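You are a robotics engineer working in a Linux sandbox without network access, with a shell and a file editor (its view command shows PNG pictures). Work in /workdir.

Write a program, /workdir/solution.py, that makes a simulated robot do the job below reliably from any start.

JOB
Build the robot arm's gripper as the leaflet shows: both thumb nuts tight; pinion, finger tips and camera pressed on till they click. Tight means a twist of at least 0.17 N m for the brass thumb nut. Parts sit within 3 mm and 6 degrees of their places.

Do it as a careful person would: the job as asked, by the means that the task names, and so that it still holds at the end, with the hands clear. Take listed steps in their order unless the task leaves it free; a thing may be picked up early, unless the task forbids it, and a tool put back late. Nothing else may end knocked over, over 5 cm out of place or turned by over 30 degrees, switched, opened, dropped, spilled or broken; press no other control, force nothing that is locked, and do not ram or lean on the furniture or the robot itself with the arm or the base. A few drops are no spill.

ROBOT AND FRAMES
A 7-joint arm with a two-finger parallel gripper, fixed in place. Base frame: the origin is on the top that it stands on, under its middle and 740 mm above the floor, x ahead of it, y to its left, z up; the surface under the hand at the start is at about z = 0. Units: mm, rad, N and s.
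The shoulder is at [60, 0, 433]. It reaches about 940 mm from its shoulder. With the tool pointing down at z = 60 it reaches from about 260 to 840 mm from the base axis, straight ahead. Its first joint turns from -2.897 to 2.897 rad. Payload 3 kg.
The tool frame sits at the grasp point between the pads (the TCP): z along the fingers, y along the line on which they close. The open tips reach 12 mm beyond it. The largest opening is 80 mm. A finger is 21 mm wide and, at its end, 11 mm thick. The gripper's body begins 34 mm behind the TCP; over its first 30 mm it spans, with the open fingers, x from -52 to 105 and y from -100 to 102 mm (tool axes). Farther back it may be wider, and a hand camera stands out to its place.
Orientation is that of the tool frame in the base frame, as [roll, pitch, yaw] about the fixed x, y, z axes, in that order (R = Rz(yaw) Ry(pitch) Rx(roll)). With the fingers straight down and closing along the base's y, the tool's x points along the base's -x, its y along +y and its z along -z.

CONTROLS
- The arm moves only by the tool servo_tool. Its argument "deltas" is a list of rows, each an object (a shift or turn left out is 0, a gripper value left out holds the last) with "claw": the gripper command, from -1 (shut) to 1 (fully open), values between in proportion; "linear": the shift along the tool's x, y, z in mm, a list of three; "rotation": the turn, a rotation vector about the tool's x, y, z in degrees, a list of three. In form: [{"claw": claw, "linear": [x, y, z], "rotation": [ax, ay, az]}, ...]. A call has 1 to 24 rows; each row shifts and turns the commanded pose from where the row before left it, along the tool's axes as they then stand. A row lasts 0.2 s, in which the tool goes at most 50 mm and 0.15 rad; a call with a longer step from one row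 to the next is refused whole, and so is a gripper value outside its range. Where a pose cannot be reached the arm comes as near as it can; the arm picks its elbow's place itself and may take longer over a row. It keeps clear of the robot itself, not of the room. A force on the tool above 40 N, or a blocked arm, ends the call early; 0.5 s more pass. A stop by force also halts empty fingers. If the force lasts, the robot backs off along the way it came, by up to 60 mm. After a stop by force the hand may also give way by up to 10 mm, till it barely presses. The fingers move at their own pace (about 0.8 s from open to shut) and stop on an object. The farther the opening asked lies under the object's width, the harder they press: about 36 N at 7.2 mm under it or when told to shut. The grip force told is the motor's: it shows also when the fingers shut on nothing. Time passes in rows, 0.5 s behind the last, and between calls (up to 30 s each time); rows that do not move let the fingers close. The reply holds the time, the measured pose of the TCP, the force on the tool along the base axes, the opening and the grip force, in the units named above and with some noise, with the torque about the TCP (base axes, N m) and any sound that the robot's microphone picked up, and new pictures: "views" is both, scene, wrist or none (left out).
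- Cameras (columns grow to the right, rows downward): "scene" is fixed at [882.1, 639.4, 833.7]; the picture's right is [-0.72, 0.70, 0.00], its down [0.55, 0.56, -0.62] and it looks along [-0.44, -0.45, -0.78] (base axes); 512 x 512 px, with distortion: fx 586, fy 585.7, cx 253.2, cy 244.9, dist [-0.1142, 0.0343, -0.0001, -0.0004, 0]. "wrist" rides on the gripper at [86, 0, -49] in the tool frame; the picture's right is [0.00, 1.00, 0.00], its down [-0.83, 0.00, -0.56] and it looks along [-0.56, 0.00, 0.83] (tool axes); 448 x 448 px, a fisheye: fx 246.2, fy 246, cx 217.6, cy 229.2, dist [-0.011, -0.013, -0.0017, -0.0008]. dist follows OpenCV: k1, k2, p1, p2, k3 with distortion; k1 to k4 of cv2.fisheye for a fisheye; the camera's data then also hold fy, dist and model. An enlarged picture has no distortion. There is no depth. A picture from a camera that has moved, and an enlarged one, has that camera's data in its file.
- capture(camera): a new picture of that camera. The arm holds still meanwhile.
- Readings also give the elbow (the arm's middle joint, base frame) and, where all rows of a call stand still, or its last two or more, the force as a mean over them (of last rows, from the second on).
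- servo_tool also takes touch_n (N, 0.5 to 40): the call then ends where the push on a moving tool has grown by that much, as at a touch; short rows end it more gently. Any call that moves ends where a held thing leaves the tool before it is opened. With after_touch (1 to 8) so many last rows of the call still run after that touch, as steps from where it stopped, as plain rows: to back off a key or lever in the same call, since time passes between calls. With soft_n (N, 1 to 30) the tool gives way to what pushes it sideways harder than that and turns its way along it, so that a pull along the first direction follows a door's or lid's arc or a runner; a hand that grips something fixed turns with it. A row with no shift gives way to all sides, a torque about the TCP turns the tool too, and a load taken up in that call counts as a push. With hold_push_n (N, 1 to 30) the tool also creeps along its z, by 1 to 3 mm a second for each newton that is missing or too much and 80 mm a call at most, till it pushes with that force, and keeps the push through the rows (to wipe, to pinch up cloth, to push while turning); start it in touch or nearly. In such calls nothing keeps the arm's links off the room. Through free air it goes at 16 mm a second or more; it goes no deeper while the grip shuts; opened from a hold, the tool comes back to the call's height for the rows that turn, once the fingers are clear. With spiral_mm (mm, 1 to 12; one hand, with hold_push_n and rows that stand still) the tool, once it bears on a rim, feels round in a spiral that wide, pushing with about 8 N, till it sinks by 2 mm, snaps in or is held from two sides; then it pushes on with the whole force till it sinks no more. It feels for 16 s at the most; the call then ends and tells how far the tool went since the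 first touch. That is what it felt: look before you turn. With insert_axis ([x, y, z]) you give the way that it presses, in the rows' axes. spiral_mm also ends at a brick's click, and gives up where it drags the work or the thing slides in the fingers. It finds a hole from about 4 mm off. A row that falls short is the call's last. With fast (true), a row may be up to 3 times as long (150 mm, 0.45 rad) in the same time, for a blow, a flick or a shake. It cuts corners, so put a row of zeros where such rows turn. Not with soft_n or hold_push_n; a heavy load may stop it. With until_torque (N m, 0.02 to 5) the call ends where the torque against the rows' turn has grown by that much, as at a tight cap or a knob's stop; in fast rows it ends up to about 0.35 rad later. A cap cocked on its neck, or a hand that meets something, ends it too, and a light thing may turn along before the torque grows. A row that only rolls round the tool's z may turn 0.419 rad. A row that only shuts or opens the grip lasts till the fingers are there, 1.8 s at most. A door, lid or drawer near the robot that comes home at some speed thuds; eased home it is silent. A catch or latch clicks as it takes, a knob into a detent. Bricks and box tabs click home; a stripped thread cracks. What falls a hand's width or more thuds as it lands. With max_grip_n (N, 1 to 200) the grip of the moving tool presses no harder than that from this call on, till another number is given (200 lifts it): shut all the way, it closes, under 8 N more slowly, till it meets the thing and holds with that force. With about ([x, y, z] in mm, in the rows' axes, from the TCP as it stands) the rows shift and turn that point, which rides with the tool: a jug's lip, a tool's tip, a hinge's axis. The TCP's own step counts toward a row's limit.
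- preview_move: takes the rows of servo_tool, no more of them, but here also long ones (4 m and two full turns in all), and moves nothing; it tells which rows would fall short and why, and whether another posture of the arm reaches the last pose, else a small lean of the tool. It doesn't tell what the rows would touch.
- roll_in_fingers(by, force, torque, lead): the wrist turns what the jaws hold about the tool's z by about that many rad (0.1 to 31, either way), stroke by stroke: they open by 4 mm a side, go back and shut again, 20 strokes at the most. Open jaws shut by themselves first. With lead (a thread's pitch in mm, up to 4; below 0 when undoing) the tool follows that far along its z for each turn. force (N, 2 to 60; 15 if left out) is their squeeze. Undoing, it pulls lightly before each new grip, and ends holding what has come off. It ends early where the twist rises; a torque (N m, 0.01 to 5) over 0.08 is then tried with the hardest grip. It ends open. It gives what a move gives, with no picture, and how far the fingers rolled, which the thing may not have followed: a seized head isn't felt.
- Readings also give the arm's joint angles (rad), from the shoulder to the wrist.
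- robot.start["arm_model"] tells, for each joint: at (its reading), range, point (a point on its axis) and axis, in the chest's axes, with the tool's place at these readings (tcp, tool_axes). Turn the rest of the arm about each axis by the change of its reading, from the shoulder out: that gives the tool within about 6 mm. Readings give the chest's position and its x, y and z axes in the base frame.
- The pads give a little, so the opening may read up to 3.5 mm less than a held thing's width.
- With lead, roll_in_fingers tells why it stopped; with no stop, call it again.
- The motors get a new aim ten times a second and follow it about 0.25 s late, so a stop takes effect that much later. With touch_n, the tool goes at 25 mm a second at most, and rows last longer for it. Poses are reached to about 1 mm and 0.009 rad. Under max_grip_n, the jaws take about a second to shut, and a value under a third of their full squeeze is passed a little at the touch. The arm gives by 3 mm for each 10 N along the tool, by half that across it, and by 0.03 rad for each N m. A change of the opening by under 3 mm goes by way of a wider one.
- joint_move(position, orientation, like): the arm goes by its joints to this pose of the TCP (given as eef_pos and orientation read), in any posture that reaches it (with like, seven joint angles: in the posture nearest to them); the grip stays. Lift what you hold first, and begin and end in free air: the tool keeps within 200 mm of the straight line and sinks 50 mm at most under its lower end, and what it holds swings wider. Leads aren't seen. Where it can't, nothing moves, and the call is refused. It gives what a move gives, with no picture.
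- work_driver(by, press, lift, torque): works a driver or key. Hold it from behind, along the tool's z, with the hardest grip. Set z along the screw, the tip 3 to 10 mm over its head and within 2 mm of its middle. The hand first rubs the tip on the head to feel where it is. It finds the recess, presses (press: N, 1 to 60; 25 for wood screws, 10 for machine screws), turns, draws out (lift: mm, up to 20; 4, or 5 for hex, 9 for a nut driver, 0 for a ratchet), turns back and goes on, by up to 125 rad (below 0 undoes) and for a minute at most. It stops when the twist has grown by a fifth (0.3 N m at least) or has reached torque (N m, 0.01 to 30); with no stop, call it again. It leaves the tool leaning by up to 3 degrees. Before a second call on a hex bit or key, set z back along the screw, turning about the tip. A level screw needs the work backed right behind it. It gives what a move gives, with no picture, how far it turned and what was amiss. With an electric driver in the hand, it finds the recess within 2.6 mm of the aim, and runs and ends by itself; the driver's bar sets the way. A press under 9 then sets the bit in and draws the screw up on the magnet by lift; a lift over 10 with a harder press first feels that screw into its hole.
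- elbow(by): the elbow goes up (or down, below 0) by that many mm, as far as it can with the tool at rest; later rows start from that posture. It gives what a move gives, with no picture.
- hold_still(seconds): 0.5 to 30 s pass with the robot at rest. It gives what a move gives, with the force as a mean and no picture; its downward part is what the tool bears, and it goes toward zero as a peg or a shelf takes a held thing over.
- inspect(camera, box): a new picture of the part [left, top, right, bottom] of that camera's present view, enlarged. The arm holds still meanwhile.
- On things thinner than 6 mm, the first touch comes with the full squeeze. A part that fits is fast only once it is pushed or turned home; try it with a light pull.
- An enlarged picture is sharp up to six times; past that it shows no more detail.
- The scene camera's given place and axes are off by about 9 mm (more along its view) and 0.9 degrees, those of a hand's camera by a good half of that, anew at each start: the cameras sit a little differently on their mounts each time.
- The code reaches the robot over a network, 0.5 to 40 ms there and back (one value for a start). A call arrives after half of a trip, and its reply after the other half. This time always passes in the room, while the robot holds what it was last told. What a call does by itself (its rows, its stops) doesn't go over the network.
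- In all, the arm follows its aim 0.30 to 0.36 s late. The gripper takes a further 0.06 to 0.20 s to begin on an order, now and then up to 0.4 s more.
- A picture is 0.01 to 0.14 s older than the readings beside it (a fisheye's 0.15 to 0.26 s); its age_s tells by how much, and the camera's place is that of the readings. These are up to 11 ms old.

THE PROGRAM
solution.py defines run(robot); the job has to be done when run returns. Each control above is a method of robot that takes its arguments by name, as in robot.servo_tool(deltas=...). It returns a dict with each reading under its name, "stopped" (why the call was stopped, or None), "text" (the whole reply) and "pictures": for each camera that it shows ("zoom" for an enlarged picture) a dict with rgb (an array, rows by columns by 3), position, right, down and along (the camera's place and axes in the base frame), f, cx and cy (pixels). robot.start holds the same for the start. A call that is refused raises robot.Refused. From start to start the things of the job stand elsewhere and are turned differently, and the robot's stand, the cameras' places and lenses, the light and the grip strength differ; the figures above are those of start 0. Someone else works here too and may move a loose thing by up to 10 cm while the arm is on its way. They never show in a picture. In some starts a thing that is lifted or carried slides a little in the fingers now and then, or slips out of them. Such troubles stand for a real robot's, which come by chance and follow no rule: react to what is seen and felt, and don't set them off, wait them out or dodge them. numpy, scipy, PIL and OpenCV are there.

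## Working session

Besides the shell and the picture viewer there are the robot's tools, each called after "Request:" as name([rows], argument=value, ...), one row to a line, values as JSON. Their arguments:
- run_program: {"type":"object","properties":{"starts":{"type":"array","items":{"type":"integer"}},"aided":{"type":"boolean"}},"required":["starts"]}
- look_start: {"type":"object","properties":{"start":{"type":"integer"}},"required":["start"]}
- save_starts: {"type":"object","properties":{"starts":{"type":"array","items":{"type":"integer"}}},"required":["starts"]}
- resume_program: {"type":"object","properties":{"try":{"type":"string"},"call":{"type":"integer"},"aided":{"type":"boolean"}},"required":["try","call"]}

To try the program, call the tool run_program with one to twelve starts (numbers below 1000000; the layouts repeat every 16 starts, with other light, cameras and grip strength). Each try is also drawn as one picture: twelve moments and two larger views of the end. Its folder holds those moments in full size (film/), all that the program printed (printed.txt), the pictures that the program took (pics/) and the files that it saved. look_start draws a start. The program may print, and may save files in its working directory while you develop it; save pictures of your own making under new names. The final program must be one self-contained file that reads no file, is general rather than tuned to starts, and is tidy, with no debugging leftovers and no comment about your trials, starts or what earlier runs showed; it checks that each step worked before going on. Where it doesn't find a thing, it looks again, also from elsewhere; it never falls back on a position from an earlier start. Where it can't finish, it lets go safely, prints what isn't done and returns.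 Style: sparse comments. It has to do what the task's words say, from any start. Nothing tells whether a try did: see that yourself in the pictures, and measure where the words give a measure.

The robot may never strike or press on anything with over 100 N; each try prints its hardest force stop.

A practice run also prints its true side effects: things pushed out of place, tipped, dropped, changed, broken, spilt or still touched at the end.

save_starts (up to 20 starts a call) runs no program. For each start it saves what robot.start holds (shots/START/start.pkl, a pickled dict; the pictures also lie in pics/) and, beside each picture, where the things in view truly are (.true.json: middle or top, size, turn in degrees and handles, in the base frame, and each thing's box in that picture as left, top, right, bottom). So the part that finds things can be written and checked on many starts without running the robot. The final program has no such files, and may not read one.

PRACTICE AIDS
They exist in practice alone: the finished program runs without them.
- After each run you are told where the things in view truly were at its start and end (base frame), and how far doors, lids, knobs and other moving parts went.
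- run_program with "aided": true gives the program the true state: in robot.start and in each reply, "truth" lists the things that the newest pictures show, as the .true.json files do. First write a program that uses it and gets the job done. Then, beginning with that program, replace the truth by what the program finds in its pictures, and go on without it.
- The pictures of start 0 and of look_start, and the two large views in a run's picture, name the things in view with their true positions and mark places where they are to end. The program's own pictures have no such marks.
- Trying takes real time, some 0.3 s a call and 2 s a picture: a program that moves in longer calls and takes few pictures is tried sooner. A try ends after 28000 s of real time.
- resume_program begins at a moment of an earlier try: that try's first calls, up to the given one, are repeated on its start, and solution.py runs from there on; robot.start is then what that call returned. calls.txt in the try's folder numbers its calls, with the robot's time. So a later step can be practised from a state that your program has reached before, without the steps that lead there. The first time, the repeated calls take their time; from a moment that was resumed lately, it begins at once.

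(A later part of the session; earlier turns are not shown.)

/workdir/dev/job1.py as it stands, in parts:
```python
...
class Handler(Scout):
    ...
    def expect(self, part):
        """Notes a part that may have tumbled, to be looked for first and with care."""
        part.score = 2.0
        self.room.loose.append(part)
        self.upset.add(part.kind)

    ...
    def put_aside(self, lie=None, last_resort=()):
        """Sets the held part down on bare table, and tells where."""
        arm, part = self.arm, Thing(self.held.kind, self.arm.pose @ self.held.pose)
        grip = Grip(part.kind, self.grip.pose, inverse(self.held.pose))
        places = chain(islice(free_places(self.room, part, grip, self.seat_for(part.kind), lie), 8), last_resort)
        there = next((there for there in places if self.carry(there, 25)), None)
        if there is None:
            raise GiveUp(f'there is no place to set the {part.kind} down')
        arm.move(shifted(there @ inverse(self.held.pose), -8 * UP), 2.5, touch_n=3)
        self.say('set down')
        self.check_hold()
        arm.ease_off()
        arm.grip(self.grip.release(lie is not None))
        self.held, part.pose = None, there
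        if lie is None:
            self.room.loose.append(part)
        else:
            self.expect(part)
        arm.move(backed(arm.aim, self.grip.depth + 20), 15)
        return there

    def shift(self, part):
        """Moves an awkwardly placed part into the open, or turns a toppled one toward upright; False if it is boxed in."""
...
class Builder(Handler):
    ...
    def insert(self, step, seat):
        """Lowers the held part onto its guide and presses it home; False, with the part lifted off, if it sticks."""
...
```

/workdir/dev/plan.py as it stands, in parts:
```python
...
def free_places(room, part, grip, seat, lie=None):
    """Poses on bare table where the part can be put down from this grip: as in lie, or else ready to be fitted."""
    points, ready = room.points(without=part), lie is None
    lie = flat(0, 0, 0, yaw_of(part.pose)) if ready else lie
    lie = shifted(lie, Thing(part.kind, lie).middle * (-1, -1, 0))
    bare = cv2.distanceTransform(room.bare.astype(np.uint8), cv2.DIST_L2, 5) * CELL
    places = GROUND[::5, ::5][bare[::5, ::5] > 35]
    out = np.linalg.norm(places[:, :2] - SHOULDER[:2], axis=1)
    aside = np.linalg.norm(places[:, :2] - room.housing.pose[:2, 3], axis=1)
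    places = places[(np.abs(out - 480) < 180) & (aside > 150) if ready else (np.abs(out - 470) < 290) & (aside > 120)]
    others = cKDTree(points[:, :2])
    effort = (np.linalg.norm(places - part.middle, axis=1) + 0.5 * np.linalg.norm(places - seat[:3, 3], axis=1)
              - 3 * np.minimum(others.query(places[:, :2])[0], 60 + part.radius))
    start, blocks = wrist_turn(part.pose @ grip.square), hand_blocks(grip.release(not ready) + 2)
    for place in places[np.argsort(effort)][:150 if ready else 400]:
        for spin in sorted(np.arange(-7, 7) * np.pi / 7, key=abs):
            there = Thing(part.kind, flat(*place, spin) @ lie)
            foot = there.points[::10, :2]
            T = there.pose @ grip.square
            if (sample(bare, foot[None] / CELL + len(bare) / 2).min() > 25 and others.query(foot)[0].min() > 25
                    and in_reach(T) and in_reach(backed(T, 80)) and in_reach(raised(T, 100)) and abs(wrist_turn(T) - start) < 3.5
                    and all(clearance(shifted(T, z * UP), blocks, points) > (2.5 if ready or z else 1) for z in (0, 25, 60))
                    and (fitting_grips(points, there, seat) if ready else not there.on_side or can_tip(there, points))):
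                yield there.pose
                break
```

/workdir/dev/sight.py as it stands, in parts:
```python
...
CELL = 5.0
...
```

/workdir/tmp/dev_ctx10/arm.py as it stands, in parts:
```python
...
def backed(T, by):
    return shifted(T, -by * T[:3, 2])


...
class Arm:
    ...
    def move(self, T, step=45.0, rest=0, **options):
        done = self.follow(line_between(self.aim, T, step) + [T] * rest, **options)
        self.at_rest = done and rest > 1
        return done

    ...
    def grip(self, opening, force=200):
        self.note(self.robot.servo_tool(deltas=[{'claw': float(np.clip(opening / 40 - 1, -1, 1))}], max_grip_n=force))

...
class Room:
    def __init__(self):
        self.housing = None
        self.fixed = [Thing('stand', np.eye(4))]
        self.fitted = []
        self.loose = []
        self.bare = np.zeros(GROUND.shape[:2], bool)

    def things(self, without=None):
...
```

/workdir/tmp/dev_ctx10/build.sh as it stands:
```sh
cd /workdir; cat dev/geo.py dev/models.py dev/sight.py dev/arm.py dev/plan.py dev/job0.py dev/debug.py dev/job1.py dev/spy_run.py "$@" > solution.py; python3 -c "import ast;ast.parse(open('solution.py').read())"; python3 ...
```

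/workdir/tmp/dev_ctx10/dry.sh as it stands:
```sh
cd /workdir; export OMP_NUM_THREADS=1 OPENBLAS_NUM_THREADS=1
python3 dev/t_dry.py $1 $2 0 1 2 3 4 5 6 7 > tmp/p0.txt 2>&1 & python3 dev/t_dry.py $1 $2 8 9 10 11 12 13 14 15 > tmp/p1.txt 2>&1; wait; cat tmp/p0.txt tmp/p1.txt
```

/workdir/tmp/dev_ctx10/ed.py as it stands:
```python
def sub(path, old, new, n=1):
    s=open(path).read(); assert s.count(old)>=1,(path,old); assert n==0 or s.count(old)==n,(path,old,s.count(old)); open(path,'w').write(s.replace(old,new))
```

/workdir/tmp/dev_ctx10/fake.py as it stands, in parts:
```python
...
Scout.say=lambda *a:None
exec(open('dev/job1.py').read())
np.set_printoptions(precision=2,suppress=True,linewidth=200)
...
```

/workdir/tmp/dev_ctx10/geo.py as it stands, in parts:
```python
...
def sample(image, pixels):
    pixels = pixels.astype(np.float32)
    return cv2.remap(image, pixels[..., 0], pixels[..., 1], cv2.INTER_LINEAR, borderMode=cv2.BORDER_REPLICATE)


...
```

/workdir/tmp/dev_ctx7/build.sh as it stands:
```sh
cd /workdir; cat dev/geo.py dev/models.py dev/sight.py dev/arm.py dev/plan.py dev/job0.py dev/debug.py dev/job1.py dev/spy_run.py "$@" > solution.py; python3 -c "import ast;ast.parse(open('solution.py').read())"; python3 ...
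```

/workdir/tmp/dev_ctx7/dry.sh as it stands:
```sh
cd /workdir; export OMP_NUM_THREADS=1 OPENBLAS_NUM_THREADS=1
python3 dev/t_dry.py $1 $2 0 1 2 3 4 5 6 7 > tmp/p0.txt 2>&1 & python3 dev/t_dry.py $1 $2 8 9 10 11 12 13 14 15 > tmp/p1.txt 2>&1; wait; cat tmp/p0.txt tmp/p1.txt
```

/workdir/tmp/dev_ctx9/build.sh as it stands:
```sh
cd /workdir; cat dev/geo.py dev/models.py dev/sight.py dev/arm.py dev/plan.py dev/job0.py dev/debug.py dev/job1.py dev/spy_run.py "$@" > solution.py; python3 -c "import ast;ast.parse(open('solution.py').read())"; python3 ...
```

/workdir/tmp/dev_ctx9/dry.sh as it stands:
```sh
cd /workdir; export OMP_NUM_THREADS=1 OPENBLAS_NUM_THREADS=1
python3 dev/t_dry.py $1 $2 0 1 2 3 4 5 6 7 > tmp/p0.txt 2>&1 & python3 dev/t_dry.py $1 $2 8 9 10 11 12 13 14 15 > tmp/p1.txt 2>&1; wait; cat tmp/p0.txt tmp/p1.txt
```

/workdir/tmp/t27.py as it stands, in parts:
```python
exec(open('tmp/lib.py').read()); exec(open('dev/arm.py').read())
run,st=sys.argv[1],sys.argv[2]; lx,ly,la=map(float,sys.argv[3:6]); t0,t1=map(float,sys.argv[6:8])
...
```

```bash
cd /workdir; cat dev/sight.py
```

```text
# ---------------------------------------------------------------- finding things

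def tints(view):
    r, g, b = np.moveaxis(np.log(cv2.GaussianBlur(view.rgb.astype(np.float32), (0, 0), 0.6) + 8), 2, 0)
    return np.dstack([r - g, b - g, g])


def table_tint(view, guess=None):
    """The table's colour in this picture: the one near the guess, or else that of the greenest large area."""
    seen = tints(view)[::3, ::3].reshape(-1, 3)
    lit = seen[seen[:, 2] > 3.7]
    if guess is None:
        share = cv2.blur(np.histogram2d(*lit.T[:2], 50, [(-1, 1)] * 2)[0], (3, 3)) * 9 / len(seen)
        guess = np.r_[min(np.argwhere(share >= min(share.max(), 0.04)), key=sum) * 0.04 - 0.98, 4.9]
    tint = guess
    for spread in (0.12, 0.09, 0.09):
        near = lit[np.linalg.norm((lit - tint)[:, :2], axis=1) < spread]
        if len(near) < 0.03 * len(seen):
            return guess
        tint = np.median(near, 0)
    return tint


def enclosed(mask, most):
    """The holes in the mask that have fewer than so many pixels."""
    holes, _ = ndimage.label(ndimage.binary_fill_holes(mask) & ~mask)
    return (np.bincount(holes.ravel()) < most)[holes]


def colour_masks(view, table):
    red, blue, light = np.moveaxis(tints(view) - table, 2, 0)
    hue, strength = np.degrees(np.arctan2(blue, red)), np.hypot(red, blue)
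    if table[2] > 5.35:  # overexposed: the table pales where its green is clipped
        strength[(view.rgb[..., 1] > 245) & (red > 0) & (red + table[0] < -0.04) & (hue > 0)] = 0
    bare = ((strength < 0.1) & (light > -0.9)).astype(np.float32)
    light = light - cv2.blur(light * bare, (81, 81)) / (cv2.blur(bare, (81, 81)) + 0.01)
    plain = (hue > -8) & (hue < 58) & (strength > 0.16) & (strength < 0.48)
    grey = (red > -0.06) & (strength < 0.48) & (light < np.where(plain, -0.02, -0.7))
    sticker = enclosed(grey, (35 * view.focal[0] / view.pose[2, 3]) ** 2) & (strength > 0.12)
    return {
        'table': (strength < 0.12) & (light > -0.65),
        'white': plain & (light > -0.3),
        'servo': grey | sticker,
        'bridge': grey,
        'jaw': (hue > 75) & (hue < 135) & (strength > 0.3),
        'tip': (hue > -12) & (hue < 15) & (strength > 0.55),
        'pinion': (hue > -40) & (hue < -12) & (strength > 0.45),
        'nut': (hue > -85) & (hue < -40) & (strength > 0.35),
        'camera': (hue > -178) & (hue < -115) & (strength > 0.13) & (light < 0.1),
    }


def evidence_for(kind, masks):
    """+1 where the picture has the kind's colour, below 0 where the kind cannot be, 0 where it does not tell."""
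    coloured = np.any([masks[other] for other in ('jaw', 'tip', 'pinion', 'nut', 'camera')], 0)
    evidence = np.where(masks[kind], 1, np.where(coloured, -0.2, -1)).astype(np.float32)
    if kind in ('camera', 'servo', 'nut'):
        evidence[(evidence < 0) & ~masks['table']] = 0
    if kind == 'servo':
        evidence[(evidence == 0) & masks['white']] = -0.4
    if kind == 'camera':
        evidence[evidence < 0] = -0.4
        evidence[masks['bridge']] = 0.7
    return evidence


def covered(view, blocks, margin, nearer=1e6):
    """The pixels in which any of the blocks shows, or the rim of the lens."""
    rows, columns = view.rgb.shape[:2]
    grid = np.stack(np.meshgrid(np.arange(1.5, columns, 4), np.arange(1.5, rows, 4)), -1)
    rays = view.rays(grid.reshape(-1, 2))
    hit = rays @ view.pose[:3, 2] < 0.56
    for solid, T in blocks:
        hit |= distance_to_block(view.pose[:3, 3], rays, solid, T, margin) < nearer
    return cv2.resize(hit.reshape(grid.shape[:2]).astype(np.float32), (columns, rows)) > 0.3


def silhouette(view, solids, T, scale=1.0):
    """The solids drawn on a small patch, and the patch's corner in the scaled picture."""
    rings = [view.project(apply(T, s.corners + s.radius * np.sign(s.corners - s.corners.mean(0)))) * scale for s in solids]
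    corner = np.floor(np.concatenate(rings).min(0)).astype(int) - 5
    size = np.clip(np.ceil(np.concatenate(rings).max(0)).astype(int) + 6 - corner, 1, 2000)
    patch = np.zeros(size[::-1], np.uint8)
    for ring in rings:
        cv2.fillConvexPoly(patch, cv2.convexHull(np.round((ring - corner) * 16).astype(np.int32)), 1, shift=4)
    return patch, corner


def cut(image, corner, size):
    """A part of the image; zero where it lies outside."""
    shift = np.float32([[1, 0, -corner[0]], [0, 1, -corner[1]]])
    return cv2.warpAffine(image, shift, (int(size[0]), int(size[1])), flags=cv2.INTER_NEAREST)


class Stencil:
    """Slides a kind's silhouette over the evidence near a place."""

    def __init__(self, view, evidence, kind, place):
        self.view, self.kind = view, kind
        self.per_mm = np.linalg.norm(np.diff(view.project([place, place + view.pose[:3, 0]]), axis=0))
        self.scale = scale = min(1.0, 55 / (np.linalg.norm(np.subtract(*bounds(SOLIDS[kind]))) * self.per_mm))
        self.small = cv2.warpAffine(cv2.GaussianBlur(evidence, (0, 0), 0.4 / scale), np.float32([[scale, 0, 0], [0, scale, 0]]),
                                    tuple(int(n * scale) + 1 for n in evidence.shape[::-1]))

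    def slide(self, T, reach):
        """The best score within reach, and the shift in pixels that gives it."""
        slack = int(reach * self.per_mm * self.scale) + 2
        patch, corner = silhouette(self.view, SOLIDS[self.kind], T, self.scale)
        ring = cv2.dilate(patch, np.ones((7, 7), np.uint8)) - patch
        near = cut(self.small, corner - slack, np.array(patch.shape[::-1]) + 2 * slack)
        score = (cv2.matchTemplate(near, patch.astype(np.float32), cv2.TM_CCORR)
                 - cv2.matchTemplate(np.maximum(near, 0), ring.astype(np.float32), cv2.TM_CCORR)) / max(patch.sum(), 1)
        _, top, _, at = cv2.minMaxLoc(score)
        return top, (np.array(at) - slack) / self.scale


def match(view, evidence, kind, poses, reach):
    """The kind in that one of the poses, shifted on the level, whose silhouette fits the evidence best."""
    stencil = Stencil(view, evidence, kind, Thing(kind, poses[0]).middle)
    score, shift, T = max(((*stencil.slide(T, reach), T) for T in poses), key=lambda option: option[0])
    middle = Thing(kind, T).middle
    return Thing(kind, shifted(T, view.on_level(view.project(middle) + shift, middle[2])[0] - middle), score)


def turned_poses(kind, place, count=24):
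    """The kind upright with its middle over place, in all turns that look different."""
    middle = np.mean(bounds(SOLIDS[kind]), 0) * (1, 1, 0)
    period = 2 * np.pi / SYMMETRY[kind]
    turns = 1 if kind == 'nut' else max(count // SYMMETRY[kind], 4)
    return [flat(*place[:2], 0, k * period / turns) @ frame(-middle) for k in range(turns)]


def facing(view, T):
    return T[:3, 2] @ unit(view.pose[:3, 3] - T[:3, 3])


def showing(view, kind, T, hiding=()):
    """The kind at T as fit_edges takes it, with the holes in the face that is turned to the camera."""
    side = facing(view, T)
    holes = [(HOLES[kind][int(side > 0)], 'dark')] if kind in HOLES and abs(side) > 0.25 else []
    return view, T, FEATURES[kind] + holes, hiding


def refine(view, thing, hiding=(), reaches=(8, 5, 3, 3)):
    """The thing after a fit of its place and turn; its score is the share of its outline found."""
    def pose(x):
        return shifted(thing.pose, (x[0], x[1], 0)) @ frame(axes=turn(thing.pose[2, :3] * x[2]))
    x, matched, _ = fit_edges(lambda x: [showing(view, thing.kind, pose(x), hiding)], np.zeros(3), (4, 4, 0.15), reaches)
    return Thing(thing.kind, pose(x), matched)


def find_held(view, held, spread):
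    """A held part in the tool frame, as the picture shows it."""
    def pose(x):
        return frame(x[:3], turn(x[3:])) @ held.pose
    x, matched, _ = fit_edges(lambda x: [showing(view, held.kind, view.tool @ pose(x))], np.zeros(6), spread, (25, 16, 10, 6, 4, 3))
    return Thing(held.kind, pose(x), matched)


def find_slide(view, held):
    """How a held part has moved since it showed at that pose in the tool frame, and the share of its outline found.

    The pads leave it little freedom but to sink and to swing about their closing line.
    """
    sinking = -view.tool[2, :3] * (1, 0, 1)

    def slide(x):
        return frame(x[0] * sinking + (x[1], x[2], 0), turn((0, x[3], 0)))

    def attempt(sunk, swung, freedom, reaches):
        x, matched, _ = fit_edges(lambda x: [showing(view, held.kind, view.tool @ slide(x) @ held.pose)],
                                  (sunk, 0, 0, swung), freedom * np.array([3, 0.4, 0.2, 0.05]), reaches)
        return slide(x), matched

    starts = product((0, 3, 6, 9), (0, -0.2, 0.2, -0.4, 0.4) if held.kind in ('jaw', 'servo') else (0,))
    unmoved = attempt(0, 0, 0.01, (3,))
    moved = max((attempt(*start, 1, (14, 9, 6, 4, 3)) for start in starts), key=lambda option: option[1])
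    return moved if moved[1] > unmoved[1] + 0.12 else unmoved


def with_shaft(view, brass, T, score):
    """A servo at T, scored by whether brass shows where its shaft would be."""
    patch, corner = silhouette(view, [rod(0, 0, 6, 38, 47)], T)
    return Thing('servo', T, score + (0.1 if cut(brass.astype(np.uint8), corner, patch.shape[::-1])[patch > 0].any() else -0.2))


def spot(view, table, hiding, kinds=COUNT):
    """The loose parts that stand on the table in this picture."""
    masks = colour_masks(view, table)
    blind = covered(view, hiding, 3)
    found = []
    for kind in kinds:
        low, high = bounds(SOLIDS[kind])
        evidence = evidence_for(kind, masks) * ~blind
        tried = ~masks[kind]
        for _ in range(12):
            count, labels, stats, centres = cv2.connectedComponentsWithStats(((evidence > 0) & ~tried).astype(np.uint8))
            places = view.on_level(centres, 0.4 * high[2])
            area = stats[:, 4] * (np.linalg.norm(places - view.pose[:3, 3], axis=1) / view.focal[0]) ** 2
            area /= np.prod(np.sort(high - low)[1:])
            likely = [i for i in range(1, count) if 0.1 < area[i] < 5 and stats[i, 4] > 12 and np.hypot(*places[i, :2]) < 1050]
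            if not likely:
                break
            i = min(likely, key=lambda i: abs(np.log(area[i] / 0.8)))
            thing = match(view, evidence, kind, turned_poses(kind, places[i]), 0.5 * np.linalg.norm(high - low))
            thing = match(view, evidence, kind, [thing.pose @ flat(0, 0, 0, a) for a in (0, -0.13, -0.065, 0.065, 0.13)], 8)
            if kind == 'servo':
                thing = max((with_shaft(view, masks['nut'], T, thing.score)
                             for T in (thing.pose, thing.pose @ flat(-20, 0, 0, np.pi))), key=lambda t: t.score)
            patch, corner = silhouette(view, SOLIDS[kind], thing.pose)
            ring = cv2.dilate(patch, np.ones((9, 9), np.uint8)) > patch
            on_table = cut(masks['table'].astype(np.uint8), corner, patch.shape[::-1])[ring].mean()
            if thing.score > 0.3 and on_table > 0.25:
                found.append(thing)
                taken = cut(cv2.dilate(patch, np.ones((3, 3), np.uint8)), -corner, blind.shape[::-1]) > 0
                evidence[taken] = 0
                blind |= taken & (kind == 'bridge' and thing.score > 0.55)
            else:
                tried |= labels == i
    kept = []
    for thing in sorted(found, key=lambda t: -t.score):
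        if not any(thing.overlaps(other) for other in kept):
            kept.append(thing)
    return kept


def all_turns(kind):
    """Orientations some 22 degrees apart, without those that look alike."""
    sector = 2 * np.pi / SYMMETRY[kind] - 0.05
    ups = [up for up in product((-1, -0.4, 0, 0.4, 1), repeat=3)
           if np.abs(up).max() == 1 and np.arctan2(up[1], up[0]) % (2 * np.pi) < sector]
    tilts = [turn(unit(np.cross(up, UP) + (1e-6, 0, 0)) * np.arccos(unit(np.array(up))[2])) for up in ups]
    return [turn((0, 0, k * np.pi / 8)) @ tilt for tilt in tilts for k in range(16)]


def lumps(views, evidences, place, hiding):
    """The middles of the spaces near place that the pictures show filled, the largest first."""
    cells = np.moveaxis(np.mgrid[-96:97:4, -96:97:4, 2:120:4], 0, -1) + np.r_[place[:2], 0]
    points, votes = cells.reshape(-1, 3), []
    for view, evidence in zip(views, evidences):
        vote = sample(np.pad(evidence, 1), view.project(points).reshape(len(cells), -1, 2) + 1).ravel()
        votes.append(vote * ~behind(view.pose[:3, 3], points, hiding))
    filled = ((np.array(votes) > 0.4).sum(0) > 1) & (np.min(votes, 0) > -0.3)
    labels, _ = ndimage.label(filled.reshape(cells.shape[:3]))
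    sizes = np.bincount(labels.ravel())[1:]
    return [cells[labels == i + 1].mean(0) for i in np.argsort(-sizes) if sizes[i] > 20]


def mark_shown(view, thing):
    """From 1 if the picture shows the part's socket or brass shaft where it would be, to -1 if it should but does not."""
    if thing.kind == 'servo' and facing(view, thing.pose) > -0.2:
        shaft, body = (sample(view.ink('warm'), view.project(points)[None]) for points in (apply(thing.pose, SHAFT), thing.points))
        return np.clip((shaft.max() - np.median(body) - 0.22) / 0.1, -1, 1)
    if thing.kind not in SOCKETS or facing(view, thing.pose) > -0.3:
        return 0.0
    hx, hy, z = SOCKETS[thing.kind]
    inner, outer = (sample(view.ink('light'), view.project(apply(thing.pose, np.c_[ring, np.full(36, z)]))[None])
                    for ring in (circle(0, 0, 0.6) * (hx, hy), circle(0, 0, 1) * (hx + 2.5, hy + 2.5)))
    return np.clip((0.85 - inner.mean() / outer.mean()) / 0.12, -1, 1)


def right_way_round(views, thing):
    return thing.flipped if sum(mark_shown(view, thing.flipped) - mark_shown(view, thing) for view in views) > 0.5 else thing


def sunk(points, housing):
    """How deep the points would lie in the table or in the housing's body."""
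    x, y, z = apply(inverse(housing.pose), points).T
    beside_pocket = np.max([np.abs(x + 10) - 20.5, np.abs(y) - 10.5, POCKET_FLOOR - z], 0)
    return max(-points[:, 2].min(), np.min([66 - np.abs(x), 57 - np.abs(y), DECK - z, beside_pocket], 0).max(), 0)


def fit_lying(views, evidences, kind, place, hiding, housing):
    """The kind near place, in the few ways of lying that fit the pictures best."""
    stencils = []
    for view, evidence in zip(views, evidences):
        hidden = covered(view, hiding, 1, np.linalg.norm(view.pose[:3, 3] - place) - 10)
        stencils.append(Stencil(view, np.where(hidden, np.maximum(evidence, 0), evidence), kind, place))
    centre = SURFACES[kind].mean(0)

    def placed(axes, place, reach):
        scores, shifts = zip(*[stencil.slide(frame(place - axes @ centre, axes), reach) for stencil in stencils])
        rays = [view.rays(view.project(place) + shift)[0] for view, shift in zip(views, shifts)]
        across = [(np.eye(3) - np.outer(ray, ray)) * max(score, 0.01) for ray, score in zip(rays, scores)]
        place = np.linalg.solve(sum(across), sum(A @ view.pose[:3, 3] for A, view in zip(across, views)))
        depth = sunk((SURFACES[kind][::5] - centre) @ axes.T + place, housing)
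        return np.mean(scores) - 0.02 * max(depth - 5, 0), axes, place

    def polished(axes, place):
        for step in (0.2, 0.12, 0.07):
            _, axes, place = max((placed(turn(step * np.array(way)) @ axes, place, 3) for way in product((0, -1, 1), repeat=3)),
                                 key=lambda option: option[0])

        def pose(x):
            return frame(place + x[:3], turn(x[3:]) @ axes) @ frame(-centre)
        x, matched, _ = fit_edges(lambda x: [showing(view, kind, pose(x), hiding) for view in views], np.zeros(6),
                                  (2, 2, 2, 0.12, 0.12, 0.12), (8, 5, 3, 3))
        thing = Thing(kind, pose(x))
        thing.score = (matched + np.mean([stencil.slide(thing.pose, 0)[0] for stencil in stencils])) / 2
        return thing

    starts = []
    for _, axes, middle in sorted((placed(axes, place, 10) for axes in all_turns(kind)), key=lambda option: -option[0])[:60]:
        alike = 2 if SYMMETRY[kind] > 2 else [0, 2]
        if len(starts) < 8 and all(np.abs((axes.T @ other)[alike, alike]).min() < 0.88 or axes[:, 2] @ other[:, 2] < 0 for other, _ in starts):
            starts.append((axes, middle))
    return [right_way_round(views, polished(*start)) for start in starts]


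def find_lying(views, table, kind, place, others):
    """The part of the kind near place, however and on whatever it lies; None if there is none."""
    dark = {'servo', 'bridge', 'camera', 'stand'}
    alike = [block for thing in others if thing.kind in (kind, 'leaflet') or {kind, thing.kind} <= dark for block in thing.blocks]
    hiding = [block for thing in others if thing.kind != 'wall' for block in thing.blocks]
    evidences = [evidence_for(kind, colour_masks(view, table_tint(view, table))) * ~covered(view, alike + view.hand, 2)
                 for view in views]
    props = cKDTree(np.concatenate([thing.points for thing in others]))
    housing = next(thing for thing in others if thing.kind == 'housing')

    def credit(thing):
        gap = min(thing.points[:, 2].min(), props.query(thing.points)[0].min())
        marks = sum(mark_shown(view, thing) for view in views)
        return thing.score + 0.05 * marks + 0.02 * thing.upright - 0.025 * np.clip(abs(gap - 0.8) - 1, 0, 4)

    for middle in lumps(views, evidences, place, hiding)[:3]:
        options = [thing for thing in fit_lying(views, evidences, kind, middle, hiding, housing) if sunk(thing.points, housing) < 7]
        DEBUG(options=options)
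        thing = max(options, key=credit, default=None)
        if thing and thing.score > 0.45 and credit(thing) > 0.36:
            return at_rest(thing, props.query(thing.points)[0].min() < 3)
    return None


def at_rest(thing, propped):
    """The thing levelled and set on the table, where it is near enough to that."""
    pose = thing.pose
    steepest = max((*pose[:3, :3].T, *-pose[:3, :3].T), key=lambda axis: axis[2])
    if pose[2, 2] > np.cos(0.12 if propped else 0.35):
        pose = flat(*thing.middle, yaw_of(pose)) @ frame(-apply(inverse(pose), thing.middle))
    elif steepest[2] > np.cos(0.12) and not propped:
        pose = frame(thing.middle, turn(np.cross(steepest, UP))) @ frame(-thing.middle) @ pose
    low = pose[2, 3] if pose[2, 2] == 1 else apply(pose, SURFACES[thing.kind])[:, 2].min()
    return Thing(thing.kind, shifted(pose, -low * UP) if low < (2.5 if propped else 8) else pose, thing.score)


CELL = 5.0
GROUND = np.dstack([*np.meshgrid(*[np.arange(-220, 220) * CELL] * 2), np.zeros((440, 440))])


def ground_map(view, image, z=0.0):
    """The image as seen from above, at a level, in the cells of GROUND."""
    places = GROUND + (0, 0, z)
    pixels = view.project(places.reshape(-1, 3)).reshape(*places.shape[:2], 2)
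    seen = ((pixels > 0) & (pixels < np.array(image.shape[::-1]) - 1)).all(2) & (view.depth(places) > 50)
    return sample(image.astype(np.float32), pixels) * seen


def white_and_table(view, table):
    masks, blind = colour_masks(view, table), covered(view, view.hand, 6)
    return masks['white'] & ~blind, masks['table'] & ~blind


def find_housing(view, table):
    """A white block with table all round it, either way round."""
    masks = white_and_table(view, table)
    radius = np.hypot(*np.mgrid[-28:29, -28:29]) * CELL
    disc, ring = radius < 55, (radius > 112) & (radius < 140)
    white, green = (ground_map(view, mask, 20) for mask in masks)
    score = cv2.filter2D(white, -1, disc / disc.sum()) * cv2.filter2D(green, -1, ring / ring.sum())
    place = GROUND[np.unravel_index(np.argmax(score), score.shape)]
    evidence = np.select(masks, (1, -1), 0.2).astype(np.float32)
    housing = match(view, evidence, 'housing', turned_poses('housing', place, 48), 40)
    return housing if score.max() > 0.35 and housing.score > 0.5 else None


def find_leaflet(view, table, housing):
    """The leaflet, by its lower edge: white behind it, table in front and beyond both ends."""
    white, green = (ground_map(view, mask) for mask in white_and_table(view, table))
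    row, column = np.round(housing.pose[1::-1, 3] / CELL + len(white) / 2).astype(int)
    white, green, places = (m[max(row - 130, 0):row + 130, max(column - 130, 0):column + 130] for m in (white, green, GROUND))
    down_rows, across = np.mgrid[-52:53, -52:53] * CELL
    best, found = 0.45, None
    for yaw in np.radians(np.arange(0, 360, 3)):
        x, y = across * np.cos(yaw) + down_rows * np.sin(yaw), down_rows * np.cos(yaw) - across * np.sin(yaw)
        behind, front = (np.abs(x) < 205) & (y < 0) & (y > -45), (np.abs(x) < 210) & (y > 0) & (y < 20)
        ends = (np.abs(np.abs(x) - 230) < 18) & (np.abs(y + 5) < 8)
        score = (cv2.filter2D(white, -1, behind / behind.sum())
                 * cv2.filter2D(green, -1, 0.7 * front / front.sum() + 0.3 * ends / ends.sum()))
        score *= (housing.pose[:2, 3] - places[..., :2]) @ (-np.sin(yaw), np.cos(yaw)) > 60
        if score.max() > best:
            best = score.max()
            found = Thing('leaflet', flat(*places[np.unravel_index(np.argmax(score), score.shape)], yaw) @ LEAFLET_LEAN, best)
    return found


def sighting(view):
    """How surely the picture shows housing and leaflet, and the two of them."""
    table = table_tint(view)
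    housing = find_housing(view, table)
    leaflet = housing and find_leaflet(view, table, housing)
    if not leaflet:
        return 0.0, None, None
    housing = refine(view, housing, reaches=(4, 3, 2, 2))
    return min(leaflet.score, housing.score + 0.35), housing, leaflet


def refine_leaflet(views, table, leaflet):
    """The leaflet's pose at which the table shows just outside its rim and not inside it."""
    rim = np.array([(x, 0, 0) for x in range(-200, 201, 20)] + [(x, 0, z) for x in (-210, 210) for z in range(10, 120, 10)], float)
    outward = np.where(rim[:, 2:] > 0, rim * (1 / 210, 0, 0), -UP)
    margins = np.multiply.outer((2, 4, 8, 16, 32), outward)
    greens = [np.pad(colour_masks(view, table)['table'] * 2 - np.float32(1), 1) for view in views]
    facing = [((apply(inverse(leaflet.pose), view.pose[:3, 3]) - rim) * outward).sum(1) < 0 for view in views]

    def contrast(pose):
        sides = apply(pose, np.concatenate([rim + margins, rim - margins]))
        shown = [sample(green, view.project(sides.reshape(-1, 3)).reshape(10, -1, 2) + 1) for view, green in zip(views, greens)]
        return sum((np.maximum(s[:5], 0) * np.maximum(-s[5:], 0))[:, seen].sum() for s, seen in zip(shown, facing))

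    foot = leaflet.pose @ inverse(LEAFLET_LEAN)
    for step in (32, 16, 8, 8, 4, 4, 2, 1):
        foot = max((foot @ flat(step * x, step * y / 3, 0, step * a / 400) for x, y, a in product((0, -1, 1), repeat=3)),
                   key=lambda T: contrast(T @ LEAFLET_LEAN))
    return foot @ LEAFLET_LEAN
```

```bash
cd /workdir; ls runs/061_start134; cat dev/debug.py dev/spy_run.py dev/rep.py; cat tmp/t18.py
```

```text
calls.txt
film
film.png
log.pkl
pics
printed.txt
say.txt
solution.py
spy.txt


import pickle, time
np.set_printoptions(suppress=True, linewidth=200, precision=3)
LOG = []
def DEBUG(**k):
    for v in k.get('views', []): v.inks = {}
    def plain(v):
        if isinstance(v, View): return dict(picture=v.picture, pose=v.pose.copy(), tool=getattr(v, 'tool', None), width=getattr(v, 'width', None))
        if isinstance(v, Thing): return (v.kind, v.pose.copy(), v.score)
        if isinstance(v, (list, tuple)): return [plain(u) for u in v]
        return v
    with open('log.pkl', 'ab') as f: pickle.dump({n: plain(v) for n, v in k.items()}, f)
_look = Arm.look
def look(self, *a):
    v = _look(self, *a); v.width = self.width; return v
Arm.look = look
class Spy:
    def __init__(s, robot): s.r = robot; s.n = 0
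    def __getattr__(s, name):
        f = getattr(s.r, name)
        if name in ('start', 'Refused'): return f
        def call(**k):
            r = f(**k); s.n += 1
            with open('spy.txt', 'a') as o:
                keep = [l for l in r['text'].split('\n') if not l.startswith(('chest', 'elbow'))]
                o.write(f"{s.n} {name} {({a: b for a, b in k.items() if a != 'deltas'})} rows={len(k.get('deltas', []))} | " + ' | '.join(keep) + '\n')
            if r.get('truth'): TRUTH[:] = r['truth']
            return r
        return call
TRUTH = []

def say(*a):
    with open('say.txt', 'a') as f: print(*a, file=f)
_print = print
def print(*a, **k):
    _print(*a, **k)
    if not k: say('!!', *a)

def near_truth(place):
    t = sorted(TRUTH, key=lambda t: np.linalg.norm(np.array(t['centre']) - place))[:1]
    return [(t[0]['name'].split()[-1], t[0]['centre'], t[0]['yaw'], t[0].get('tilt'))] if t else []

def true_in_hand(self):
    """True middle of the held part minus the believed one, in the tool frame."""
    m = apply(self.arm.pose, self.held.middle)
    t = sorted(TRUTH, key=lambda t: np.linalg.norm(np.array(t['centre']) - m))[:1]
    return t and ('true', ((np.array(t[0]['centre']) - m) @ self.arm.pose[:3, :3]).round(1), t[0].get('tilt'))

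def true_on_housing(self, part):
    return [(apply(inverse(self.room.housing.pose), t['centre']).round(1), t['yaw'], t['tilt']) for t in TRUTH if np.linalg.norm(np.array(t['centre']) - part.middle) < 8][:1]

def _say(self, tag):
    r = self.arm.reply
    extra = [l[:50] for l in r['text'].split('\n') if l.startswith(('heard', 'stopped', 'spiral', 'felt'))]
    say(tag, r['time'], apply(inverse(self.room.housing.pose), self.arm.pose[:3, 3]).round(1), 'F', self.arm.force.round(1), 'w', r['grip_width'], *extra)
Scout.say = _say


_run = run
def run(robot):
    _run(Spy(robot))
_withdraw = Builder.withdraw
def withdraw(self):
    _withdraw(self)
    if len(self.room.fitted) == 10 and TRUTH:
        self.robot.capture(camera='wrist')
        out = []
        for part in self.room.fitted:
            t = min(TRUTH, key=lambda t: np.linalg.norm(np.array(t['centre']) - part.middle))
            d = np.array(t['centre']) - part.middle
            if np.linalg.norm(d) < 10:
                a = np.degrees(wrap(np.radians(t['yaw']) - yaw_of(part.pose), np.pi / 2)) if part.kind not in ('nut', 'pinion') else 0
                out.append(f"{part.kind[:3]} {np.linalg.norm(d):.1f}/{abs(a):.0f}/{t.get('tilt')}")
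        say('FINAL', *out)
Builder.withdraw = withdraw
import sys,glob,re
for d in sorted(glob.glob(f'runs/{sys.argv[1]}_*')):
    L=open(d+'/say.txt').read().split('\n')
    ev=[]
    for l in L:
        if l.startswith('tight'): ev.append('T'+l.split()[1])
        elif l.startswith('DROPPED'): ev.append('DROP')
        elif l.startswith(('CENTRED','HANGS')): ev.append(l.split()[0])
        elif l.startswith('INJECT'): ev.append('#'+l.split()[1])
        elif l.startswith('missed'): ev.append('MISS')
        elif l.startswith('SPIRAL'): ev.append('sp')
        elif l.startswith('brisk'): ev.append('b')
        elif l.endswith('SLID'): ev.append('slid')
        elif l.startswith('examined'):
            m=re.search(r'up \[(.*?)\]',l); ev.append('ex:'+l.split()[1][:3]+(f'({float(m[1].split()[2]):.1f})' if m else '-'))
        elif l.startswith('!!') and 'slipped' not in l and 'is built' not in l: ev.append('<'+l[3:60]+'>')
        elif l.startswith('FINAL'):
            v=re.findall(r'(\w+) ([\d.]+)/(\d+)/(\d+)',l); w=max(v,key=lambda x:float(x[1])); ev.append(f'| n{len(v)} worst {w[0]} {w[1]}mm yaw{max(int(x[2]) for x in v)} tilt{max(int(x[3]) for x in v)}')
    print(d.split('start')[1],*ev)
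exec(open('dev/fake.py').read())
np.set_printoptions(precision=2,suppress=True)
def load(path):
    f=open(path,'rb')
    while True:
        try: yield pickle.load(f)
        except EOFError: return
def view_of(d):
    v=View(d['picture']); v.pose=d['pose']; v.tool=d['tool']; v.width=d['width']
    v.hand=[(s,v.tool) for s in hand_solids(d['width'])]; return v
L=list(load(sys.argv[1]+'/log.pkl'))
b=Builder(R); arm=b.arm; room=b.room
for d in L:
    if 'survey' in d:
        v=view_of(d['survey']); room.bare |= ground_map(v, colour_masks(v, table_tint(v))['table']) > 0.5
recs=[d for d in L if 'examine' in d]
def go(T,a=None):
    a=arm.chain.posture(T) if a is None else a
    if a is not None: arm.angles=a
    arm.aim=arm.pose=T.copy(); return True
arm.follow=lambda poses,**k: go(poses[-1]); arm.swing=go
for i in map(int,sys.argv[2].split(',')):
    d=recs[i]; others=[Thing(*t) for t in d['others']]
    part=find_lying([view_of(v) for v in d['examine']], d['table'], d['part'][0], Thing(*d['part']).middle, others)
    k=[t.kind for t in others].index('wall')+1
    room.fixed=others[:k]; room.loose=others[k:]+[part]; room.housing=next(t for t in others if t.kind=='housing'); seat=room.housing.pose@flat(0,0,7,0)
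    print(i,part.kind,part.middle,part.pose[:3,2]); t0=time.time()
    for grip,opening,lie in islice(righting_grips(room.points(part),part),int(sys.argv[3])):
        there=next(free_places(room,part,grip,seat,lie),None)
        go(d['examine'][-1]['tool']); arm.width=opening
        A=backed(part.pose@grip.pose,grip.depth+20)
        print('  ',[round(float(x),2) for x in grip.note[::2]],'w',round(grip.width),'at',grip.square[:3,3].round(),'y',grip.square[:3,1].round(1),'place',None if there is None else there[:3,3].round(),'room',round(b.gauge()(A),1),'posture',arm.chain.posture(A) is not None,'travel',b.travel(A),round(time.time()-t0))
if len(sys.argv)>4:
    grip,opening,lie=next(righting_grips(room.points(part),part))
    points=room.points(part); blocks=hand_blocks(grip.width+14)
    T=lie@grip.square; print(T, np.linalg.norm(lean_of(T)), [clearance(shifted(T,z*UP)@np.eye(4),blocks,points[:1]+5000) for z in (0,25,60)])
    bare = cv2.distanceTransform(room.bare.astype(np.uint8), cv2.DIST_L2, 5) * CELL
    places = GROUND[::5, ::5][bare[::5, ::5] > 35]
    out = np.linalg.norm(places[:, :2] - SHOULDER[:2], axis=1)
    places = places[(out > 300) & (out < 660) & (np.linalg.norm(places[:, :2] - room.housing.pose[:2, 3], axis=1) > 150)]
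    print(len(places))
    lie = shifted(lie, Thing(part.kind, lie).middle * (-1, -1, 0)); others = cKDTree(points[:, :2])
    from collections import Counter
    C=Counter()
    for place in places:
        for spin in (0, 0.5, -0.5, 1, -1, 1.6, -1.6, 2.3, -2.3, 3.1):
            there = Thing(part.kind, flat(*place, spin) @ lie); foot = there.points[::10, :2]; T = there.pose @ grip.square
            why=('bare' if sample(bare, foot[None] / CELL + len(bare) / 2).min() <= 25 else 'other' if others.query(foot)[0].min() <= 25 else 'reach' if not (in_reach(T) and in_reach(backed(T, 80)) and in_reach(raised(T, 100))) else 'clear' if not all(clearance(shifted(T, z * UP), blocks, points) > (2.5 if z else 1) for z in (0, 25, 60)) else 'ok')
            C[why]+=1
    print(C)
    im=(room.bare*120).astype(np.uint8); 
    for p in points: 
        x,y=(p[:2]/CELL+220).astype(int)
        if 0<=x<440 and 0<=y<440: im[y,x]=200
    for p in places: im[int(p[1]/CELL+220),int(p[0]/CELL+220)]=255
    cv2.imwrite('tmp/a.png',cv2.resize(im[::-1],None,fx=2,fy=2,interpolation=0))
```

```bash
cd /workdir; for s in 134 132 136 337; do echo == $s; grep -n "shift pinion\|examined pinion" runs/061_start$s/say.txt | sed 's/np.float64//g' | cut -c1-150; done
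```

```text
== 134
26:examined pinion [ 624.5 -110.9   10.8] up [-0.  0. -1.] low 5.7 0.91 3 [('pinion', [624.0, -111.0, 11.0], 116.0, 180)]
27:shift pinion ((2.2), 'lean', (0.8), 'left', (1.79))
28:shift pinion ((2.32), 'lean', (0.4), 'left', (1.84))
29:shift pinion ((2.41), 'lean', (0.5), 'left', (1.74))
33:examined pinion [ 177.5 -248.7   17.9] up [-0.83 -0.57 -0.  ] low 0.0 0.9 2 [('pinion', [178.0, -249.0, 18.0], -54.0, 90)]
34:shift pinion ((0.68), 'lean', (0.4), 'left', (0.27))
39:examined pinion [ 144.5 -266.7    5.1] up [-0.  0. -1.] low 0.0 0.93 2 [('pinion', [145.0, -267.0, 6.0], -45.0, 180)]
40:shift pinion ((2.24), 'lean', (0.5), 'left', (1.74))
41:shift pinion ((2.24), 'lean', (0.5), 'left', (1.74))
45:examined pinion [ 145.2 -267.4    5.1] up [ 0.  0. -1.] low 0.0 0.91 3 [('pinion', [145.0, -267.0, 6.0], -46.0, 180)]
46:shift pinion ((2.24), 'lean', (0.5), 'left', (1.74))
50:examined pinion [ 145.6 -267.     5.1] up [-0. -0. -1.] low 0.0 0.91 3 [('pinion', [146.0, -267.0, 6.0], -46.0, 180)]
51:shift pinion ((2.24), 'lean', (0.5), 'left', (1.74))
52:shift pinion ((2.24), 'lean', (0.5), 'left', (1.74))
53:shift pinion ((2.24), 'lean', (0.5), 'left', (1.74))
57:examined pinion [ 145.8 -265.8    5.1] up [ 0.  0. -1.] low 0.0 0.9 3 [('pinion', [146.0, -266.0, 6.0], -46.0, 180)]
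58:shift pinion ((2.24), 'lean', (0.5), 'left', (1.74))
62:examined pinion [ 146.  -265.1    5.1] up [-0. -0. -1.] low 0.0 0.9 3 [('pinion', [146.0, -265.0, 6.0], -46.0, 180)]
63:shift pinion ((2.24), 'lean', (0.5), 'left', (1.74))
64:shift pinion ((2.24), 'lean', (0.5), 'left', (1.74))
65:shift pinion ((2.26), 'lean', (0.9), 'left', (1.69))
66:shift pinion ((2.26), 'lean', (0.9), 'left', (1.69))
67:shift pinion ((2.26), 'lean', (0.9), 'left', (1.69))
68:shift pinion ((2.26), 'lean', (0.9), 'left', (1.69))
69:shift pinion ((2.26), 'lean', (0.9), 'left', (1.69))
70:shift pinion ((2.27), 'lean', (0.9), 'left', (1.69))
71:shift pinion ((2.27), 'lean', (0.9), 'left', (1.69))
72:shift pinion ((2.33), 'lean', (0.4), 'left', (1.84))
73:shift pinion ((2.37), 'lean', (0.9), 'left', (1.69))
74:shift pinion ((2.37), 'lean', (0.9), 'left', (1.69))
75:shift pinion ((2.38), 'lean', (0.7), 'left', (1.89))
79:examined pinion [ 153.2 -271.6    5.1] up [ 0.  0. -1.] low 0.0 0.91 3 [('pinion', [153.0, -272.0, 6.0], 108.0, 180)]
80:shift pinion ((2.24), 'lean', (0.5), 'left', (1.74))
84:examined pinion [ 154.1 -271.     5.1] up [-0.  0. -1.] low 0.0 0.91 3 [('pinion', [154.0, -271.0, 6.0], 108.0, 180)]
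85:shift pinion ((2.24), 'lean', (0.5), 'left', (1.74))
89:examined pinion [ 154.  -270.7    5.1] up [ 0.  0. -1.] low 0.0 0.91 3 [('pinion', [154.0, -271.0, 6.0], 108.0, 180)]
90:shift pinion ((2.24), 'lean', (0.5), 'left', (1.74))
91:shift pinion ((2.24), 'lean', (0.5), 'left', (1.74))
95:examined pinion [ 154.3 -270.7    5.1] up [ 0.  0. -1.] low 0.0 0.91 3 [('pinion', [154.0, -271.0, 6.0], 108.0, 180)]
96:shift pinion ((2.24), 'lean', (0.5), 'left', (1.74))
100:examined pinion [ 154.2 -270.7    5.1] up [ 0.  0. -1.] low 0.0 0.91 3 [('pinion', [154.0, -271.0, 6.0], 108.0, 180)]
101:shift pinion ((2.24), 'lean', (0.5), 'left', (1.74))
102:shift pinion ((2.24), 'lean', (0.5), 'left', (1.74))
103:shift pinion ((2.26), 'lean', (0.9), 'left', (1.69))
104:shift pinion ((2.26), 'lean', (0.9), 'left', (1.69))
105:shift pinion ((2.26), 'lean', (0.9), 'left', (1.69))
106:shift pinion ((2.26), 'lean', (0.9), 'left', (1.69))
107:shift pinion ((2.27), 'lean', (0.9), 'left', (1.69))
108:shift pinion ((2.27), 'lean', (0.9), 'left', (1.69))
109:shift pinion ((2.27), 'lean', (0.9), 'left', (1.69))
110:shift pinion ((2.37), 'lean', (0.9), 'left', (1.69))
111:shift pinion ((2.37), 'lean', (0.9), 'left', (1.69))
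112:shift pinion ((2.38), 'lean', (0.7), 'left', (1.89))
116:examined pinion [ 180.1 -271.8    5.1] up [ 0.  0. -1.] low 0.0 0.9 3 [('pinion', [180.0, -272.0, 6.0], -123.0, 180)]
117:shift pinion ((2.24), 'lean', (0.5), 'left', (1.74))
== 132
27:examined pinion [635.5 217.4   5.1] up [-0. -0. -1.] low 0.0 0.91 3 [('pinion', [636.0, 217.0, 6.0], -84.0, 180)]
28:shift pinion ((2.51), 'lean', (0.2), 'left', (2.04))
32:examined pinion [727.  315.1   7.9] up [-0.15  0.05 -0.99] low 0.0 0.89 2 [('pinion', [728.0, 315.0, 6.0], -86.0, 180)]
33:shift pinion ((1.97), 'lean', (0.9), 'left', (1.55))
38:examined pinion [738.7 289.    5.1] up [-0.  0. -1.] low 0.0 0.92 2 [('pinion', [739.0, 289.0, 6.0], -178.0, 180)]
39:shift pinion ((2.24), 'lean', (0.5), 'left', (1.74))
40:shift pinion ((2.24), 'lean', (0.5), 'left', (1.74))
41:shift pinion ((2.24), 'lean', (0.5), 'left', (1.74))
42:shift pinion ((2.26), 'lean', (0.9), 'left', (1.69))
46:examined pinion [624.5 325.2  17.9] up [ 0.73 -0.69  0.  ] low 0.0 0.9 3 [('pinion', [625.0, 325.0, 18.0], 47.0, 90)]
47:shift pinion ((0.68), 'lean', (0.4), 'left', (0.27))
51:examined pinion [727.5 324.3   6.1] up [0. 0. 1.] low 1.0 0.87 2 [('pinion', [727.0, 324.0, 6.0], 93.0, 0)]
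== 136
26:examined pinion [374.2 258.2   5.1] up [ 0.  0. -1.] low 0.0 0.73 3 [('pinion', [375.0, 258.0, 6.0], -30.0, 180)]
27:shift pinion ((2.78), 'lean', (0.1), 'left', (2.14))
31:examined pinion [401.4 322.7   5.1] up [-0.  0. -1.] low 0.0 0.91 3 [('pinion', [401.0, 323.0, 6.0], -32.0, 180)]
32:shift pinion ((2.24), 'lean', (0.5), 'left', (1.74))
36:examined pinion [622.1 326.8  17.9] up [ 0.75 -0.66 -0.  ] low 0.0 0.9 3 [('pinion', [622.0, 327.0, 18.0], -131.0, 90)]
37:shift pinion ((0.68), 'lean', (0.4), 'left', (0.27))
41:examined pinion [627.5 323.2   6.1] up [0. 0. 1.] low 1.0 0.9 3 [('pinion', [628.0, 323.0, 6.0], -153.0, 0)]
== 337
21:examined pinion [407.5 104.4  11.2] up [-0.01  0.   -1.  ] low 5.9 0.69 3 [('pinion', [407.0, 104.0, 11.0], -154.0, 180)]
22:shift pinion ((2.51), 'lean', (0.2), 'left', (2.04))
26:examined pinion [473.5 321.    5.1] up [-0.  0. -1.] low 0.0 0.9 3 [('pinion', [474.0, 321.0, 6.0], -154.0, 180)]
27:shift pinion ((2.24), 'lean', (0.5), 'left', (1.74))
28:shift pinion ((2.24), 'lean', (0.5), 'left', (1.74))
29:shift pinion ((2.26), 'lean', (0.9), 'left', (1.69))
33:examined pinion [726.1 148.1  18. ] up [-0.44  0.9   0.01] low 0.0 0.91 3 [('pinion', [726.0, 148.0, 18.0], -154.0, 90)]
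34:shift pinion ((0.52), 'lean', (0.9), 'left', (0.11))
38:examined pinion [700.1 149.8   6.1] up [0. 0. 1.] low 1.0 0.9 3 [('pinion', [700.0, 150.0, 6.0], -154.0, 0)]
```

```bash
cd /workdir; cp -r dev tmp/dev_ctx12; cat > tmp/e.py <<'EOF'
import sys; sys.path.insert(0,'dev')
from ed import sub
sub('dev/plan.py', """              - 3 * np.minimum(others.query(places[:, :2])[0], 60 + part.radius))
""", """              - 3 * np.minimum(others.query(places[:, :2])[0], 60 + part.radius))
    if not ready:  # it may roll, or fall back where it did before
        effort -= 3 * np.minimum(sample(bare, places[None, :, :2] / CELL + len(bare) / 2)[0], 90)
        effort += 300 * sum(np.linalg.norm(places - place, axis=1) < 100 for place in room.tipped_at)
""")
sub('dev/arm.py', """        self.loose = []
""", """        self.loose = []
        self.tipped_at = []
""")
sub('dev/job1.py', """        else:
            self.expect(part)
        arm.move(backed(arm.aim, self.grip.depth + 20), 15)
""", """        else:
            self.expect(part)
            self.room.tipped_at.append(part.middle)
        arm.move(backed(arm.aim, self.grip.depth + 20), 15)
""")
EOF
python3 tmp/e.py; grep -n "def sample" -A8 dev/geo.py; cat dev/fake.py; export OMP_NUM_THREADS=1; timeout 500 python3 tmp/t18.py runs/061_start134 0,1,2 3
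```

```text
206:def sample(image, pixels):
207-    pixels = pixels.astype(np.float32)
208-    return cv2.remap(image, pixels[..., 0], pixels[..., 1], cv2.INTER_LINEAR, borderMode=cv2.BORDER_REPLICATE)
209-
210-
211-def hull_of(view, solid, T):
212-    """The solid's outline in the picture: corner numbers, pixels, outward normals, radius in pixels."""
213-    corners = apply(T, solid.corners)
214-    pixels = view.project(corners)
import sys,json,pickle,time
exec(''.join(open(f'dev/{n}.py').read() for n in ('geo','models','sight','arm','plan','job0')))
DEBUG=lambda **k:None
say=lambda *a:None
Scout.say=lambda *a:None
exec(open('dev/job1.py').read())
np.set_printoptions(precision=2,suppress=True,linewidth=200)
def load(path):
    f=open(path,'rb')
    while True:
        try: yield pickle.load(f)
        except EOFError: return
class R:
    start=pickle.load(open('shots/1/start.pkl','rb'))
    Refused=ValueError
def fake(things):
    b=Builder(R); arm=b.arm
    b.room.fixed=[t for t in things if t.kind in('stand','housing','peg','leaflet','wall')]
    b.room.housing=b.room.fixed[1]
    b.room.loose=[t for t in things if t not in b.room.fixed]
    def along(c):
        if len(c)>1: arm.aim=arm.pose=c[-1]; arm.angles=arm.chain.posture(c[-1]) if not np.allclose(c[0],c[-1]) else arm.angles
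        return True
    def swing(T,a): arm.aim=arm.pose=T; arm.angles=a; return True
    arm.along,arm.swing=along,swing
    return b
def place(b,T): b.arm.aim=b.arm.pose=T; b.arm.angles=b.arm.chain.posture(T)
0 pinion [ 624.49 -110.9    10.8 ] [-0.  0. -1.]
   [2.2, 0.8, 1.79] w 36 at [ 0.  1. -5.] y [ 0.9 -0.4  0. ] place None room 15.0 posture True travel True 6
   [2.32, 0.4, 1.84] w 36 at [ 1. -1. -4.] y [0.9 0.4 0. ] place None room 15.0 posture True travel True 10
   [2.41, 0.5, 1.74] w 36 at [ 2.  6. -5.] y [-0.9  0.4  0. ] place [ 180. -247.   20.] room 15.0 posture True travel True 12
1 pinion [ 177.54 -248.75   17.9 ] [-0.83 -0.57 -0.  ]
   [0.68, 0.4, 0.27] w 33 at [15. -0. 12.] y [0. 1. 0.] place [ 202. -225.    4.] room 15.0 posture True travel True 2
   [0.73, 0.8, 0.22] w 33 at [18. -0. 11.] y [-0. -1.  0.] place [ 174. -226.    3.] room 15.0 posture True travel True 3
   [0.75, 0.0, 1.57] w 10 at [-0.  1.  6.] y [ 0.  0. -1.] place [ 203. -245.   18.] room 15.0 posture True travel True 3
2 pinion [ 144.5  -266.72    5.1 ] [-0.  0. -1.]
   [2.24, 0.5, 1.74] w 36 at [ 0.  1. -7.] y [ 0.9 -0.4  0. ] place None room 15.0 posture True travel True 6
   [2.24, 0.5, 1.74] w 36 at [ 1.  0. -7.] y [ 0.4 -0.9  0. ] place [  81. -273.   20.] room 15.0 posture True travel True 7
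   [2.24, 0.5, 1.74] w 36 at [ 1. -0. -7.] y [-0.4 -0.9  0. ] place [ 180. -247.   20.] room 15.0 posture True travel True 7
```

```bash
cd /workdir; sh dev/dry.sh 0.3 5 | cut -c1-160; sh dev/build.sh
```

```text
0 5 ok 9 g15 ser pin jaw jaw* jaw bri* bri nut* nut nut tip* tip tip cam
1 5 ok 8 g15 ser pin jaw jaw bri nut* nut* nut nut tip tip* tip cam
2 5 ok 5 g15 ser* ser pin jaw jaw bri nut nut tip tip cam
3 5 ok 6 g15 ser* ser pin jaw jaw* jaw bri* bri nut nut tip tip* tip cam
4 5 ok 8 g15 tip* ser pin jaw jaw* jaw bri nut nut tip tip cam
5 5 ok 11 g15 tip* ser pin jaw jaw bri* bri nut nut tip tip cam* cam
6 5 ok 6 g15 ser* ser pin jaw jaw bri* bri nut nut tip tip cam
7 5 ok 8 g15 ser pin jaw jaw* jaw bri* bri nut nut tip* tip tip cam
8 5 ok 7 g15 ser* ser pin jaw jaw* jaw bri* bri nut nut tip tip cam* cam
9 5 ok 5 g15 ser pin jaw jaw* jaw bri nut nut tip tip cam
10 5 ok 8 g15 ser pin jaw jaw bri* bri nut nut tip* tip tip* tip cam* cam
11 5 ok 6 g15 ser pin jaw jaw* jaw bri* bri nut nut tip tip cam
12 5 ok 6 g15 ser pin jaw jaw bri* bri nut nut tip* tip tip cam
13 5 ok 9 g15 ser pin* pin jaw* jaw jaw* jaw bri nut nut* nut tip* tip tip cam
14 5 ok 6 g15 ser pin jaw* jaw jaw bri* bri nut nut tip tip cam
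15 5 ok 8 g15 ser pin jaw* jaw jaw* jaw bri nut* nut nut* nut tip* tip tip* tip cam* cam
```

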